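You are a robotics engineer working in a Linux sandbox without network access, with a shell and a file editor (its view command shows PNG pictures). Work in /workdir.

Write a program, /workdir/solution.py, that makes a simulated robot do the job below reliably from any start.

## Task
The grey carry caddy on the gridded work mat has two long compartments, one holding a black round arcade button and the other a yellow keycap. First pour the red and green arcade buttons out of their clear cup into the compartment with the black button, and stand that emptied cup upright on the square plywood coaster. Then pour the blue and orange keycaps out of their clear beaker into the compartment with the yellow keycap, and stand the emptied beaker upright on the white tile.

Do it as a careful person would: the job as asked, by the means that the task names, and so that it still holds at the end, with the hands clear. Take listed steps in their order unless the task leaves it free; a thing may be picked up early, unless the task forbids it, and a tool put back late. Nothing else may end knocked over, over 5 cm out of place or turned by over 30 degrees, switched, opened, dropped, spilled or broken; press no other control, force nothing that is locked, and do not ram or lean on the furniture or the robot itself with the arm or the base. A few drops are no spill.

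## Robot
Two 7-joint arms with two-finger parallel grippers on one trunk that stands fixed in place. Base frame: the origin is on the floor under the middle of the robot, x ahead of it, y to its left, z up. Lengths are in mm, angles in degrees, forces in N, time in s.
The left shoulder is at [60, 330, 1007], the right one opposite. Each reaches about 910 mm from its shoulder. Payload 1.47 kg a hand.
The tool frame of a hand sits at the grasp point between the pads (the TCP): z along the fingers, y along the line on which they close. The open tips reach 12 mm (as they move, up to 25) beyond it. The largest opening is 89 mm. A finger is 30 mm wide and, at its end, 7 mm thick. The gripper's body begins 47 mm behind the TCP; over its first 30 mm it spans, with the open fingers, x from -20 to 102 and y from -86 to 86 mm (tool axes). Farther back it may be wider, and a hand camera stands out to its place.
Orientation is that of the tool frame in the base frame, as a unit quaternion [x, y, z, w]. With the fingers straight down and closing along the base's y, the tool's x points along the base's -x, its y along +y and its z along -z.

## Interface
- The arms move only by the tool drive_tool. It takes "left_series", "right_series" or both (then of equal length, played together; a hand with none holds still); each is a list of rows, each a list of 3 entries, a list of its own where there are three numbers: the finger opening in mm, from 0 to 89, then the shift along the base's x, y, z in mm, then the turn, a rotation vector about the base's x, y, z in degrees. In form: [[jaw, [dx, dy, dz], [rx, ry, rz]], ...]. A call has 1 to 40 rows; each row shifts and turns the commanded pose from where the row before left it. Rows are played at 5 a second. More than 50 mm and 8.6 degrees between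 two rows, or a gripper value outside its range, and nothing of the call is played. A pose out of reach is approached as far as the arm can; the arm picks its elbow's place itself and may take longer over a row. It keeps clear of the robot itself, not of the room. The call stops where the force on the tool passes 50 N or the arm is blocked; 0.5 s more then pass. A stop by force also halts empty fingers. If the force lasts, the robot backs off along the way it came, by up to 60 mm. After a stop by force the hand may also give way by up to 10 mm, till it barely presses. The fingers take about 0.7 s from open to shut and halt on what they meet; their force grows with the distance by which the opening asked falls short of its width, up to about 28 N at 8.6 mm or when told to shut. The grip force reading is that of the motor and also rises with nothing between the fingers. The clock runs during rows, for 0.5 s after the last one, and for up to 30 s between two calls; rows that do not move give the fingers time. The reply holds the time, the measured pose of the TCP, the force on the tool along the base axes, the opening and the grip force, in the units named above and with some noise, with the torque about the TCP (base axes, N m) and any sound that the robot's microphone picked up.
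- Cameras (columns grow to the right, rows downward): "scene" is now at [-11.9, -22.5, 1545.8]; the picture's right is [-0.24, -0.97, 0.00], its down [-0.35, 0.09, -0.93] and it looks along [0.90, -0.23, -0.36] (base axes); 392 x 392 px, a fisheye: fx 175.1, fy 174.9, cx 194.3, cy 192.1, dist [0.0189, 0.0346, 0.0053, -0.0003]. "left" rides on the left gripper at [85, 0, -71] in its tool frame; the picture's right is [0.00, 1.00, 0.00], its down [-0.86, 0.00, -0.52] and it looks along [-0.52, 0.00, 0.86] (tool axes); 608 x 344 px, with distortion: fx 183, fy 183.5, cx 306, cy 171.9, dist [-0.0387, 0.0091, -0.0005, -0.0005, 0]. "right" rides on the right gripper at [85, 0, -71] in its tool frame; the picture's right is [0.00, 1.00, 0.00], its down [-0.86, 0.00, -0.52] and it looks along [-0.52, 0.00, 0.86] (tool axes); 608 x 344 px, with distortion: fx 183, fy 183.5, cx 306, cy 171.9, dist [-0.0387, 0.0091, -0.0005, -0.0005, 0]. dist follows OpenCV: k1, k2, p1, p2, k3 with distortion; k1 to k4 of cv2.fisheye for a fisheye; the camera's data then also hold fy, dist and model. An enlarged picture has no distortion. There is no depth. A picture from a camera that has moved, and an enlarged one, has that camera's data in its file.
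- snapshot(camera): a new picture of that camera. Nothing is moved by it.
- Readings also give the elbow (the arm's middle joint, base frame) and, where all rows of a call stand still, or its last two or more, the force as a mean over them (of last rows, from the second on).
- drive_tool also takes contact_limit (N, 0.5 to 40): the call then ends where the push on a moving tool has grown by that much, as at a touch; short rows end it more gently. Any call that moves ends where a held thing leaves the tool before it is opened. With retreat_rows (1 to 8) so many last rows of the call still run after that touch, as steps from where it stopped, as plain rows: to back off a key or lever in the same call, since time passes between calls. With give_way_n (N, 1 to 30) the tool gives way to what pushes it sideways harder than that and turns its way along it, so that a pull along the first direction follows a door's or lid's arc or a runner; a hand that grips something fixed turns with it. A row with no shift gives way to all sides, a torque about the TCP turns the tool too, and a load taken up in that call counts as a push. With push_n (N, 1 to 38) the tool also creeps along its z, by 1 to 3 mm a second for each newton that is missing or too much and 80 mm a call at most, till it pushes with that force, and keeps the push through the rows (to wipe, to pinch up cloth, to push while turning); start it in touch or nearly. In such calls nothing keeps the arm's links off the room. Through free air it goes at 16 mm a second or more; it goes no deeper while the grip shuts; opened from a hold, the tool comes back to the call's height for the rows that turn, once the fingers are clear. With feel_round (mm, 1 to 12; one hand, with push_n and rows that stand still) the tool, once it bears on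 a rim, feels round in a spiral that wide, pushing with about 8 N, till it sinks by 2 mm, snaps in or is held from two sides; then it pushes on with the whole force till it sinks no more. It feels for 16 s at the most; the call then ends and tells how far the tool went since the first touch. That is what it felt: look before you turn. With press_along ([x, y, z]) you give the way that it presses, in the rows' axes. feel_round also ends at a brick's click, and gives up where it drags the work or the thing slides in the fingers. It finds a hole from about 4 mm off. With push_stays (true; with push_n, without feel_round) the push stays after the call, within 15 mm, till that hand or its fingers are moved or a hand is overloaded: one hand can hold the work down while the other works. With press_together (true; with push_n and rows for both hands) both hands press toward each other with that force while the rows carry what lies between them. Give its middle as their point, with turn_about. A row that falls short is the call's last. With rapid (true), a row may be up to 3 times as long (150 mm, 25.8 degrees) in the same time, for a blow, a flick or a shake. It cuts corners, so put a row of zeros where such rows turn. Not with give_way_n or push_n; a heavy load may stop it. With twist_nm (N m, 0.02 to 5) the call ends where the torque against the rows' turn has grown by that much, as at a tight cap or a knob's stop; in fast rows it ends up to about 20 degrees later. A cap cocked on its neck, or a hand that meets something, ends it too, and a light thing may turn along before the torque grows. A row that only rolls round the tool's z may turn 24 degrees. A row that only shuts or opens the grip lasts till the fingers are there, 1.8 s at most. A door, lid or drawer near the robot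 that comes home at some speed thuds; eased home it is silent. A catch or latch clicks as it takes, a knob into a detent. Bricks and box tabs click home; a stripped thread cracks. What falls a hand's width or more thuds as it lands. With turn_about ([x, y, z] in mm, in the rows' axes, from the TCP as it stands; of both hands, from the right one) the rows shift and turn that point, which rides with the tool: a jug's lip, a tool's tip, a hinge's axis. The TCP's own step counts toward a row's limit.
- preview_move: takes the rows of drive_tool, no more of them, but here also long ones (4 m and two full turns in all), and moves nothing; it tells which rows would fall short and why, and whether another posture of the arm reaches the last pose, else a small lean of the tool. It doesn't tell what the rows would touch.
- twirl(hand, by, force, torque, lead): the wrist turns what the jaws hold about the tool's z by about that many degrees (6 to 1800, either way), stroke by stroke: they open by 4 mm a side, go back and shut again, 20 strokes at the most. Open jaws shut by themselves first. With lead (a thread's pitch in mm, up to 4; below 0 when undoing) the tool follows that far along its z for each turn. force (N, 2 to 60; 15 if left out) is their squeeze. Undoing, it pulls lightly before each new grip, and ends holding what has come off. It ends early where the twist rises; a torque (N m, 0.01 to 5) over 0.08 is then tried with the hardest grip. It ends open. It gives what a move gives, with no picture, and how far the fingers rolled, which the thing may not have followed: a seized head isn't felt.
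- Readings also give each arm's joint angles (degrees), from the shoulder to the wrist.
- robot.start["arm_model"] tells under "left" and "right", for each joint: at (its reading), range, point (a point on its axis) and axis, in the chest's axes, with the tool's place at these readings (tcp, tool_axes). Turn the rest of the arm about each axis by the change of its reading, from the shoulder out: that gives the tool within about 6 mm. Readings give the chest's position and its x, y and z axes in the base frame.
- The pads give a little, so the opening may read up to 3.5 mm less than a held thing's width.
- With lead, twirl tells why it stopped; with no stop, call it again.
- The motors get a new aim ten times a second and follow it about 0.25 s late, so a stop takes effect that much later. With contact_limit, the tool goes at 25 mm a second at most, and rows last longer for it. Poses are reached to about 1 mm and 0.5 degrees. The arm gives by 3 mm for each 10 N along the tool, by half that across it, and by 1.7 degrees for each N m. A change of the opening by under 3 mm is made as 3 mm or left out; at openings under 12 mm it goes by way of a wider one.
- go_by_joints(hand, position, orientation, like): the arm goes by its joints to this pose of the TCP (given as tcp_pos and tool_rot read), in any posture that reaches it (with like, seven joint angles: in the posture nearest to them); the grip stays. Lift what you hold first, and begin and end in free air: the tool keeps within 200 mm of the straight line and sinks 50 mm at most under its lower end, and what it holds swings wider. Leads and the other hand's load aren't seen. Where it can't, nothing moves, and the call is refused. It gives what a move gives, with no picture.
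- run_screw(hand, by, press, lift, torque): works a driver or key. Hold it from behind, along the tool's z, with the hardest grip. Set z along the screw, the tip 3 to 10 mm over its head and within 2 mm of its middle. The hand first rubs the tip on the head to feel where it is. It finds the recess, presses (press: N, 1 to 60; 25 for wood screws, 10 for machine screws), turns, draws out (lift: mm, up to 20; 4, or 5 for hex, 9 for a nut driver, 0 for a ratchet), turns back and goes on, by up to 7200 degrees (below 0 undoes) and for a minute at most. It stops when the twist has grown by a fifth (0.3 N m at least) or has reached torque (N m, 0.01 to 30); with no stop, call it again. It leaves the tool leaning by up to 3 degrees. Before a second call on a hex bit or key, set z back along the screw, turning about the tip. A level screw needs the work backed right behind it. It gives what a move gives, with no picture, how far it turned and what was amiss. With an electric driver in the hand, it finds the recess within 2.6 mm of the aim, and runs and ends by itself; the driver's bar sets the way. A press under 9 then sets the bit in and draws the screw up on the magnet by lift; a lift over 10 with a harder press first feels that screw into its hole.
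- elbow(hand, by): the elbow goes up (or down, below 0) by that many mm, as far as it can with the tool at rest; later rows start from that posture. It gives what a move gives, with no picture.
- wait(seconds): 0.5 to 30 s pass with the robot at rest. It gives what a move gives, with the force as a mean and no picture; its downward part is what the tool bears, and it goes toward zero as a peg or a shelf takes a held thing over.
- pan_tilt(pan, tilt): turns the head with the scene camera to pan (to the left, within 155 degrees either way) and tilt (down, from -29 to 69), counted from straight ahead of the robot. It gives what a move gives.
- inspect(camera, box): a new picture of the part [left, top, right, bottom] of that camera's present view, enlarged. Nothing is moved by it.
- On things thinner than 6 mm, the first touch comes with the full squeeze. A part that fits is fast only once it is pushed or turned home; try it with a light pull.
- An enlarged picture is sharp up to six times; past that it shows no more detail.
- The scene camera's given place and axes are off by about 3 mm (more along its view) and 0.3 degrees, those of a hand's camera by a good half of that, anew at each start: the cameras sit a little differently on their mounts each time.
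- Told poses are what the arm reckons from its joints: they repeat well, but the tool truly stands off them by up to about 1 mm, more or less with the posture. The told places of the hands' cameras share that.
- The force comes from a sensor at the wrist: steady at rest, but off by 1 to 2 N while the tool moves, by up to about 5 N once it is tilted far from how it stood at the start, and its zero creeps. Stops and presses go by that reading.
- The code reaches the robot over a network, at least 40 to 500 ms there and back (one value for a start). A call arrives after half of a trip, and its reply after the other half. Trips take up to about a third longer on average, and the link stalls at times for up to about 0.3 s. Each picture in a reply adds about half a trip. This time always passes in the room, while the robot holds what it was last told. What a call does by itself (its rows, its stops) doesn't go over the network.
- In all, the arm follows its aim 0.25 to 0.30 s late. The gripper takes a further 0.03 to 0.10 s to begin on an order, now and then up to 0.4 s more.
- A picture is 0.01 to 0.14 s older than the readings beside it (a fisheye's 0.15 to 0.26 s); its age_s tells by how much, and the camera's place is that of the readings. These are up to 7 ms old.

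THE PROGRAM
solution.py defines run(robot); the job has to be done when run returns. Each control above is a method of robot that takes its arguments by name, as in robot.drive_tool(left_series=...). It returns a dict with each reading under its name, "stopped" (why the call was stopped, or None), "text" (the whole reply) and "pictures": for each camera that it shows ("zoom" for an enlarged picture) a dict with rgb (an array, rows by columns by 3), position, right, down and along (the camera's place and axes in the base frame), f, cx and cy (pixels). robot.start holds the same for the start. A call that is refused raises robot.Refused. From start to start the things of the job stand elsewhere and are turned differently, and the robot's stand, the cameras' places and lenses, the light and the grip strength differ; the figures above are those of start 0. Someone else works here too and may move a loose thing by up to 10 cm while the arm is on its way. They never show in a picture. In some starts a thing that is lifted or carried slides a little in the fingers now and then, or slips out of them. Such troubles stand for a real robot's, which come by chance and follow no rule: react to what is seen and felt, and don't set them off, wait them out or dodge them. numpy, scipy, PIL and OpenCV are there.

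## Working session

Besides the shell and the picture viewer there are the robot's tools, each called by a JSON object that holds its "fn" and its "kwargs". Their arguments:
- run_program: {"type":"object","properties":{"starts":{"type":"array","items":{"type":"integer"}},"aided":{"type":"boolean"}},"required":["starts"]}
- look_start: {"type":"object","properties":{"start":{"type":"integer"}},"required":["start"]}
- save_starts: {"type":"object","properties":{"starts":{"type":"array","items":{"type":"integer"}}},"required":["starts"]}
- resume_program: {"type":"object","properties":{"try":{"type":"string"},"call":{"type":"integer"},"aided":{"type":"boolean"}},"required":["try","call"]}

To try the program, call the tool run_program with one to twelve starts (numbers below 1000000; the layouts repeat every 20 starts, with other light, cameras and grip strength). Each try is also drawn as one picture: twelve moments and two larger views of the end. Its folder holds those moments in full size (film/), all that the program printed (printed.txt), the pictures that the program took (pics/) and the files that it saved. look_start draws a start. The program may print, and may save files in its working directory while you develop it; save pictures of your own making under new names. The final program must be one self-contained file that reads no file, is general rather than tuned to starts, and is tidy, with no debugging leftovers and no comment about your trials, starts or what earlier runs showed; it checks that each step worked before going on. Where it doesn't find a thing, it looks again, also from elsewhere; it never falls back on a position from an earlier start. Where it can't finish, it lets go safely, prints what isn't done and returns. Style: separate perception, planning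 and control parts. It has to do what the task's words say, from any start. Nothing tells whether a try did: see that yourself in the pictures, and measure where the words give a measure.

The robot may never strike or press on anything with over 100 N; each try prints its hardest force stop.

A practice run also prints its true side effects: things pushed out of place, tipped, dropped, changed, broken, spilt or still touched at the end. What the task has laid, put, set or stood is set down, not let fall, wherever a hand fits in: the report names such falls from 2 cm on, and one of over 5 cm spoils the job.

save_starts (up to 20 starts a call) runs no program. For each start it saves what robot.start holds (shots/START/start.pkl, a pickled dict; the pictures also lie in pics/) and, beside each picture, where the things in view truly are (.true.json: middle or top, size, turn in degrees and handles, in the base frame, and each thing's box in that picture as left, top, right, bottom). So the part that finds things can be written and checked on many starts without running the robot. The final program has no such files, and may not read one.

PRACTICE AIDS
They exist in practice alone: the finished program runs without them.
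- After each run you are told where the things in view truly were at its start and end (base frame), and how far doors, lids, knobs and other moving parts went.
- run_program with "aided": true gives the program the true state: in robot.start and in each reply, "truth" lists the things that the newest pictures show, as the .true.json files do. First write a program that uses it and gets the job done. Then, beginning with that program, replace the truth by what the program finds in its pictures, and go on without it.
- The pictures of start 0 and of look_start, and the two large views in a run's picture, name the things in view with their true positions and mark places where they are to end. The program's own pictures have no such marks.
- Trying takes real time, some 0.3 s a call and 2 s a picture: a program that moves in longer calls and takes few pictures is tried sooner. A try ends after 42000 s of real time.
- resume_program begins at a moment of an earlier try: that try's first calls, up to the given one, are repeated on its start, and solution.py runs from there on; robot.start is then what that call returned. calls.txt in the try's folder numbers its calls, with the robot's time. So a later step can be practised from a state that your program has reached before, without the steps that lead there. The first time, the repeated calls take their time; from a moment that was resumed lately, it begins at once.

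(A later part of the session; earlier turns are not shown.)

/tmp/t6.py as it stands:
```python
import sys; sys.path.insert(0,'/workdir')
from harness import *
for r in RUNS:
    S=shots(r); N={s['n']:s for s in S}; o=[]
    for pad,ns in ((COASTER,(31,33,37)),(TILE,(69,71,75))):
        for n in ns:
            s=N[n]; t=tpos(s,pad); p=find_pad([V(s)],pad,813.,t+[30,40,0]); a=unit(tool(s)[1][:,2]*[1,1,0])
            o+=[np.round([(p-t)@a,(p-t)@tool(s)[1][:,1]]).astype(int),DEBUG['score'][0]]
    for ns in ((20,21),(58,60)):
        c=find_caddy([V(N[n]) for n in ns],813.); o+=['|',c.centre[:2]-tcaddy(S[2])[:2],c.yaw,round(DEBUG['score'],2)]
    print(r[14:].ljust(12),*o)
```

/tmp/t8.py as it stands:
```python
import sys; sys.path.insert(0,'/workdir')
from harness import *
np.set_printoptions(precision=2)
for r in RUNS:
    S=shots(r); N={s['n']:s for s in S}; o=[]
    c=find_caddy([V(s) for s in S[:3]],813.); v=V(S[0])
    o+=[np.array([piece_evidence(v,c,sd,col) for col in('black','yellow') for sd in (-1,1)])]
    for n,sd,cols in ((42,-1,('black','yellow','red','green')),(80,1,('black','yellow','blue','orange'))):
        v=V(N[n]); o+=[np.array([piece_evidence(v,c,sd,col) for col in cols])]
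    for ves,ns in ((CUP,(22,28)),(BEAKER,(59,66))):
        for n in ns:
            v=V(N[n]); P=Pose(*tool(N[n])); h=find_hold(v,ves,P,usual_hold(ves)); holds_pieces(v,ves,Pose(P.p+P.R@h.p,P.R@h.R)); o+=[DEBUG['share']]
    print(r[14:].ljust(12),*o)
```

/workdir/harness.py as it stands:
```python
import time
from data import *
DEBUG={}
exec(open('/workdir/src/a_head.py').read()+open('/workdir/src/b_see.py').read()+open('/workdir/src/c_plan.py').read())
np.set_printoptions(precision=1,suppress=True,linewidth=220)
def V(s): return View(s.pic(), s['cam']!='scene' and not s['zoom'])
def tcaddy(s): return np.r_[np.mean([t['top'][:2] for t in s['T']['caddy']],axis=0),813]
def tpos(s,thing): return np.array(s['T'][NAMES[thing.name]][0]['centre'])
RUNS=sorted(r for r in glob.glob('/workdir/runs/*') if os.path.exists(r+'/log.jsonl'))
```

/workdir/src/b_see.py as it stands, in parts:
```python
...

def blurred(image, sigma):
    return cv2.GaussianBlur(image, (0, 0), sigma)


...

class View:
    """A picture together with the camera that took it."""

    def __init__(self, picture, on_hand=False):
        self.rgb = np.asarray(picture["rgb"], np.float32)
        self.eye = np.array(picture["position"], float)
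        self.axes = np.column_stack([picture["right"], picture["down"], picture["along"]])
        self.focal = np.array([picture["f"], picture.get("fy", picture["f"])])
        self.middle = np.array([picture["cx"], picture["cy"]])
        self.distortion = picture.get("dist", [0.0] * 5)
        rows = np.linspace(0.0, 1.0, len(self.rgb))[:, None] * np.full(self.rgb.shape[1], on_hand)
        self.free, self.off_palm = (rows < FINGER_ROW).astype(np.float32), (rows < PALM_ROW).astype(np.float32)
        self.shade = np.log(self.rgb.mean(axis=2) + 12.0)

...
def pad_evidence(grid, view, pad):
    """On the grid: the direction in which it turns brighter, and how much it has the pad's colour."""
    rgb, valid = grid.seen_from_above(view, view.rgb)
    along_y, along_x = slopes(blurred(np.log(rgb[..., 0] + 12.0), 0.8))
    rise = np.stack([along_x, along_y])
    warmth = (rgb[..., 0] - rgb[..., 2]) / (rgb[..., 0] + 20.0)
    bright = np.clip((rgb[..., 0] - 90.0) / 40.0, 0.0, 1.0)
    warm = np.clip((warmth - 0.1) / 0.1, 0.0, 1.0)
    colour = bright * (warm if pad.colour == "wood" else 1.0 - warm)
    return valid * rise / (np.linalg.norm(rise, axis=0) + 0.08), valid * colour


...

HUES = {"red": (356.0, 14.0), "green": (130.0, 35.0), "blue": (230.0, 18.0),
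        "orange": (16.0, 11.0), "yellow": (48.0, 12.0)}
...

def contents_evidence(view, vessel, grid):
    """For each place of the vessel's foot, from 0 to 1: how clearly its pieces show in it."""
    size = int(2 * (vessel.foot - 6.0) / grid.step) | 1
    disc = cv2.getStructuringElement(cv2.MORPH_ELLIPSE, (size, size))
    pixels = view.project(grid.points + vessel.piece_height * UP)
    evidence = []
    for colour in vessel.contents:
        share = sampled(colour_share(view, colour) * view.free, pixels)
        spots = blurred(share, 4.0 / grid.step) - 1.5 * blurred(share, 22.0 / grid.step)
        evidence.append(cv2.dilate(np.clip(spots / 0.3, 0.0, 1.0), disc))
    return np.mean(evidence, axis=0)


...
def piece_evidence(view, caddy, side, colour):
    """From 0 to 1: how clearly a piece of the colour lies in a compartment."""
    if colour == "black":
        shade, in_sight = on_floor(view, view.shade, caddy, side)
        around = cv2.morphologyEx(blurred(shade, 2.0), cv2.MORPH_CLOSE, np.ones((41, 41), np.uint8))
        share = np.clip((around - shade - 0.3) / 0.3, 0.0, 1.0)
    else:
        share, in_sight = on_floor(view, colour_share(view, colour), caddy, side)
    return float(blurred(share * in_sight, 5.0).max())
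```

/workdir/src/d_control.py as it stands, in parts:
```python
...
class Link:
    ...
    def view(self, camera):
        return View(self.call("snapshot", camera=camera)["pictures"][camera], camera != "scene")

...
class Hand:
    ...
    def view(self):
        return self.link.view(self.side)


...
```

View /workdir/view/a.png

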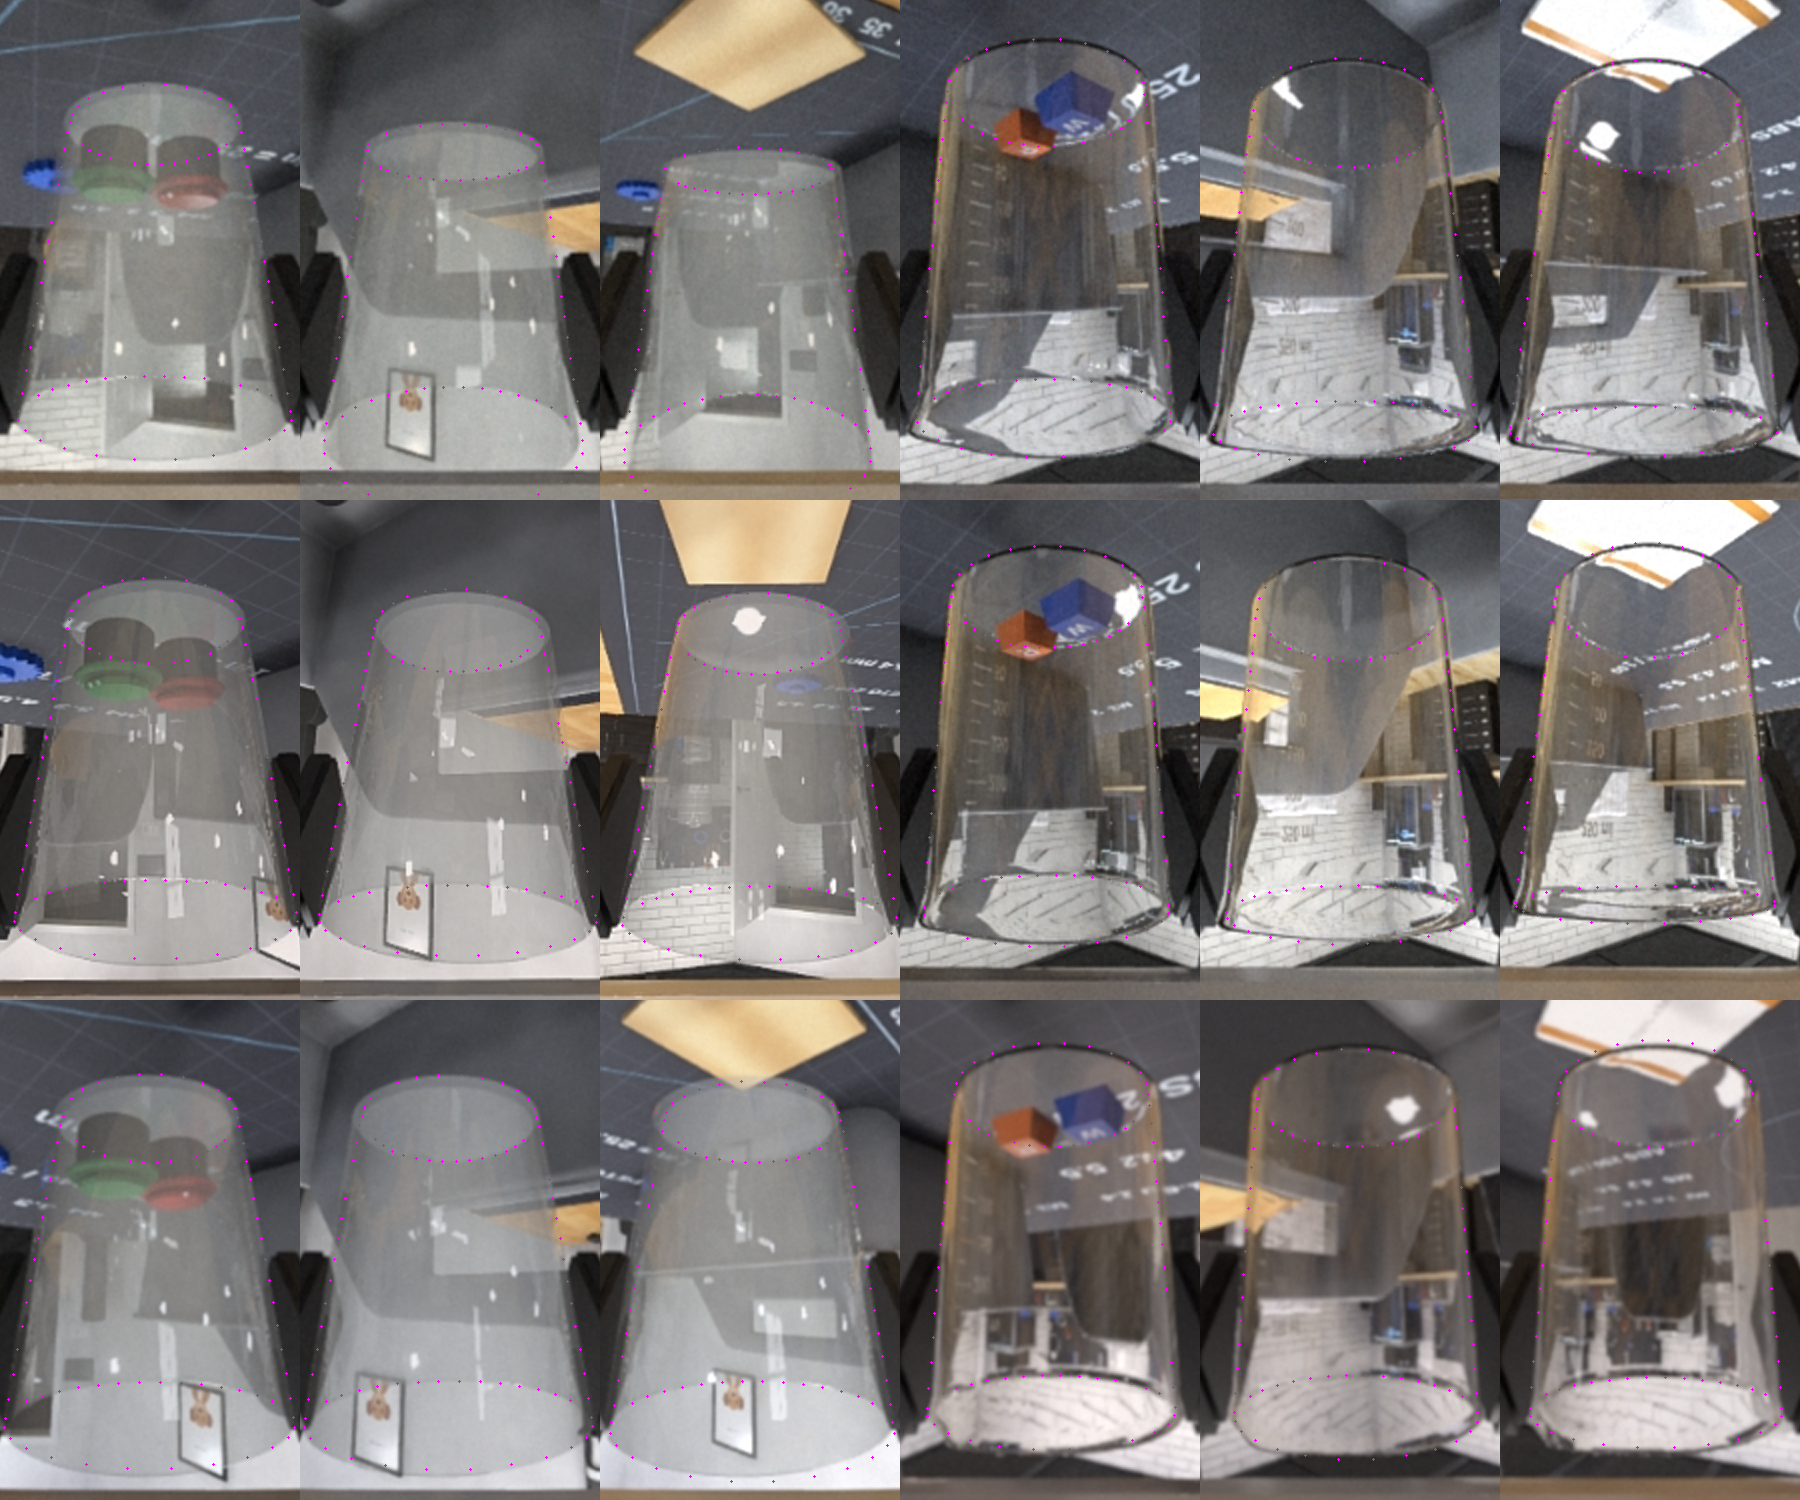

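```bash
cd /workdir; python3 - <<'E'
s=open('src/b_see.py').read()
s=s.replace('''        self.rgb = np.asarray(picture["rgb"], np.float32)
''','''        self.rgb = white_balanced(np.asarray(picture["rgb"], np.float32))
''')
s=s.replace('''class View:''','''def white_balanced(rgb):
    """The picture with its greyish parts made grey."""
    low, high = rgb.min(axis=2), rgb.max(axis=2)
    greyish = rgb[(low > 0.8 * high) & (low > 60.0) & (high < 245.0)]
    if len(greyish) < 500:
        return rgb
    return rgb / np.median(greyish / greyish.mean(axis=1, keepdims=True), axis=0)


class View:''')
a=s.index('HUES = {'); b=s.index('def contents_evidence')
s=s[:a]+'''Colour = namedtuple("Colour", "hue spread saturation")
COLOURS = {"red": Colour(358.0, 16.0, 0.11), "green": Colour(128.0, 38.0, 0.09), "blue": Colour(230.0, 18.0, 0.33),
           "orange": Colour(16.0, 11.0, 0.36), "yellow": Colour(48.0, 12.0, 0.3)}


def ramp(values, start, width):
    return np.clip((values - start) / width, 0.0, 1.0)


def colour_share(view, name):
    """For each pixel, from 0 to 1: how clearly it has the colour."""
    hue, saturation, value = cv2.split(cv2.cvtColor(blurred(view.rgb, 0.7), cv2.COLOR_RGB2HSV))
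    colour = COLOURS[name]
    nearness = 1.0 - np.abs((hue - colour.hue + 180.0) % 360.0 - 180.0) / colour.spread
    return ramp(nearness, -0.2, 0.4) * ramp(saturation, colour.saturation, 0.1) * ramp(value, 35.0, 25.0)


'''+s[b:]
s=s.replace("bright = np.clip((rgb[..., 0] - 90.0) / 40.0, 0.0, 1.0)\n    warm = np.clip((warmth - 0.1) / 0.1, 0.0, 1.0)\n    colour = bright * (warm","warm = ramp(warmth, 0.1, 0.1)\n    colour = ramp(rgb[..., 0], 90.0, 40.0) * (warm")
s=s.replace("share = np.clip((around - shade - 0.3) / 0.3, 0.0, 1.0)","share = ramp(around - shade, 0.3, 0.3)")
r='''def ramp(values, start, width):
    return np.clip((values - start) / width, 0.0, 1.0)


'''
s=s.replace(r,'').replace('def blurred(',r+'def blurred(',1)
open('src/b_see.py','w').write(s)
E
python3 /tmp/t8.py; python3 /tmp/t7.py; python3 /tmp/t6.py
```

```text
007_start7   [0.94 0.34 0.   0.85] [0.98 0.   0.74 0.97] [0.24 0.86 0.61 0.6 ] [0.089, 0.097] [0.0, 0.0] [0.073, 0.101] [0.0, 0.0]
008_start10  [0.98 0.35 0.   0.89] [0.83 0.   0.7  0.72] [0.37 0.83 0.8  0.44] [0.063, 0.09] [0.0, 0.0] [0.096, 0.101] [0.0, 0.0]
008_start11  [0.23 0.07 0.   0.83] [1.   0.   0.99 0.44] [0.48 0.88 0.86 0.68] [0.09, 0.072] [0.0, 0.0] [0.063, 0.094] [0.0, 0.0]
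008_start13  [0.98 0.17 0.   0.86] [0.8  0.   0.71 0.99] [0.18 0.86 0.84 0.78] [0.09, 0.102] [0.0, 0.0] [0.075, 0.118] [0.0, 0.0]
008_start14  [0.33 0.09 0.   0.89] [0.94 0.   0.49 0.56] [0.23 0.86 0.83 0.86] [0.092, 0.106] [0.0, 0.0] [0.079, 0.101] [0.0, 0.0]
008_start15  [0.98 0.39 0.   0.89] [0.78 0.   0.69 0.98] [0.34 0.86 0.79 0.76] [0.08, 0.109] [0.0, 0.0] [0.087, 0.118] [0.0, 0.0]
008_start16  [0.98 0.19 0.   0.82] [0.97 0.   0.99 0.37] [0.4  0.87 0.19 0.87] [0.072, 0.1] [0.0, 0.0] [0.087, 0.1] [0.0, 0.0]
008_start17  [0.67 0.02 0.   0.84] [0.88 0.   0.99 0.61] [0.25 0.86 0.48 0.71] [0.093, 0.102] [0.0, 0.0] [0.073, 0.103] [0.0, 0.0]
008_start18  [0.98 0.09 0.   0.9 ] [0.81 0.   0.75 0.99] [0.87 0.85 0.19 0.68] [0.042, 0.051] [0.0, 0.0] [0.075, 0.116] [0.0, 0.0]
008_start19  [0.93 0.4  0.   0.88] [0.95 0.   0.99 0.48] [0.26 0.86 0.46 0.72] [0.077, 0.097] [0.0, 0.0] [0.069, 0.105] [0.0, 0.0]
008_start20  [0.98 0.08 0.   0.76] [0.96 0.   0.15 0.99] [0.41 0.85 0.83 0.68] [0.093, 0.109] [0.0, 0.0] [0.029, 0.109] [0.0, 0.0]
008_start8   [0.98 0.36 0.   0.87] [0.77 0.   0.81 0.74] [0.33 0.85 0.24 0.77] [0.08, 0.068] [0.0, 0.0] [0.046, 0.118] [0.0, 0.0]
008_start9   [0.98 0.15 0.   0.82] [0.93 0.   0.84 0.64] [0.38 0.84 0.77 0.66] [0.079, 0.079] [0.0, 0.0] [0.096, 0.111] [0.0, 0.0]
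cup wide               min [1.   0.41 0.  ] med [1.  0.5 2. ] max [1.   0.58 4.12]
cup near True          min [1.   0.35 1.  ] med [1.   0.43 2.24] max [1.   0.54 5.  ]
cup NEG True           min [  0.     0.06 131.91] med [  0.     0.11 173.04] max [  0.     0.24 272.92]
cup near False         min [1.   0.39 1.  ] med [1.   0.43 2.83] max [1.   0.46 5.  ]
cup NEG False          min [ 1.    0.18 70.01] med [  1.     0.23 147.44] max [  1.     0.43 352.42]
cup NEG narrow         min [ 1.    0.14 45.04] med [ 1.    0.19 73.61] max [ 1.    0.29 93.21]
beaker wide            min [1.   0.18 1.  ] med [1.   0.32 3.16] max [1.  0.4 7. ]
beaker near True       min [0.93 0.38 1.  ] med [1.   0.52 2.83] max [1.   0.58 6.4 ]
beaker NEG True        min [ 0.    0.06 73.82] med [  0.     0.17 158.31] max [  0.12   0.3  378.16]
beaker near False      min [1.   0.41 0.  ] med [1.   0.48 2.24] max [1.   0.55 8.06]
beaker NEG False       min [ 1.    0.17 68.62] med [  1.     0.3  150.81] max [  1.     0.42 379.45]
beaker NEG narrow      min [ 1.    0.14 41.68] med [ 1.    0.19 79.95] max [ 1.    0.29 92.91]
cup wide NEG           min [0.4  0.22 0.  ] med [0.5  0.26 0.  ] max [0.5  0.35 0.  ]
beaker wide NEG        min [0.45 0.17 0.  ] med [0.5  0.24 0.  ] max [1.   0.28 0.  ]
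007_start7   [-3 -2] 0.75 [-4  0] 0.56 [-4 -2] 0.41 [-2 -2] 0.72 [-1 -1] 0.61 [-5 -2] 0.71 | [-2.   0.5] 0.0 0.43 | [ 0.  -1.5] 0.0 0.51
008_start10  [ 1 -2] 0.71 [ 0 -2] 0.5 [-43   7] 0.26 [-1 -1] 0.73 [-2  1] 0.6 [-5 -1] 0.69 | [-4.   1.5] 0.0 0.31 | [0.  1.5] 0.0 0.37
008_start11  [0 0] 0.74 [0 0] 0.61 [0 0] 0.44 [-1 -4] 0.69 [ 0 -3] 0.64 [-3 -3] 0.68 | [10.  -2.5] 0.0 0.33 | [ 4.  -2.5] -0.5 0.4
008_start13  [-1 -2] 0.72 [-2 -2] 0.55 [-3 -1] 0.37 [-4  1] 0.69 [-2  1] 0.63 [-4  0] 0.71 | [-2.   0.5] 0.5 0.48 | [-2.   0.5] 0.5 0.45
008_start14  [ 2 -1] 0.75 [0 0] 0.67 [ 2 -1] 0.35 [-3 -1] 0.76 [-3 -1] 0.68 [-5 -1] 0.75 | [ 4.  -0.5] 0.0 0.32 | [ 2.  -0.5] 0.0 0.5
008_start15  [-2 -1] 0.76 [-2 -1] 0.58 [-2  0] 0.48 [ 3 -1] 0.74 [2 0] 0.69 [ 1 -1] 0.74 | [1.  0.5] 0.0 0.44 | [ 1.  -1.5] -0.5 0.46
008_start16  [-1 -1] 0.73 [-1 -1] 0.63 [ 0 -1] 0.45 [-4 -1] 0.66 [-2  0] 0.56 [-5  0] 0.7 | [-2.   3.5] 0.5 0.4 | [0.  1.5] 0.5 0.5
008_start17  [-4 -3] 0.7 [-4 -3] 0.51 [-6 -1] 0.28 [ 0 -1] 0.67 [ 0 -1] 0.6 [ 0 -2] 0.69 | [ 2.  -2.5] 0.0 0.4 | [ 0.  -2.5] 0.0 0.49
008_start18  [-1  1] 0.75 [-2  0] 0.63 [-1  1] 0.43 [ 0 -4] 0.7 [ 0 -4] 0.67 [ 0 -4] 0.71 | [-4.  -1.5] 0.0 0.51 | [-2.  -1.5] -0.5 0.45
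008_start19  [-1 -1] 0.77 [-2 -1] 0.61 [-3 -2] 0.36 [-1 -1] 0.74 [-1 -1] 0.64 [-2 -2] 0.72 | [-2.   1.5] 0.0 0.33 | [ 2.  -0.5] 0.0 0.45
008_start20  [-4 -1] 0.73 [-5 -2] 0.51 [-6 -1] 0.3 [-2  0] 0.69 [-2 -1] 0.64 [-3  0] 0.72 | [13.  -1.5] 0.5 0.23 | [13.  -1.5] 0.0 0.26
008_start8   [-5 -2] 0.75 [-5 -2] 0.57 [-5 -2] 0.49 [-1  0] 0.69 [-1  0] 0.64 [-2  0] 0.68 | [ 8.  -0.5] 0.0 0.39 | [ 8.  -0.5] 0.0 0.36
008_start9   [-2 -1] 0.71 [-1 -1] 0.55 [-3 -1] 0.36 [-2 -3] 0.69 [-1 -2] 0.6 [-4 -2] 0.68 | [4.  2.5] 0.0 0.4 | [2.  0.5] 0.0 0.39
```

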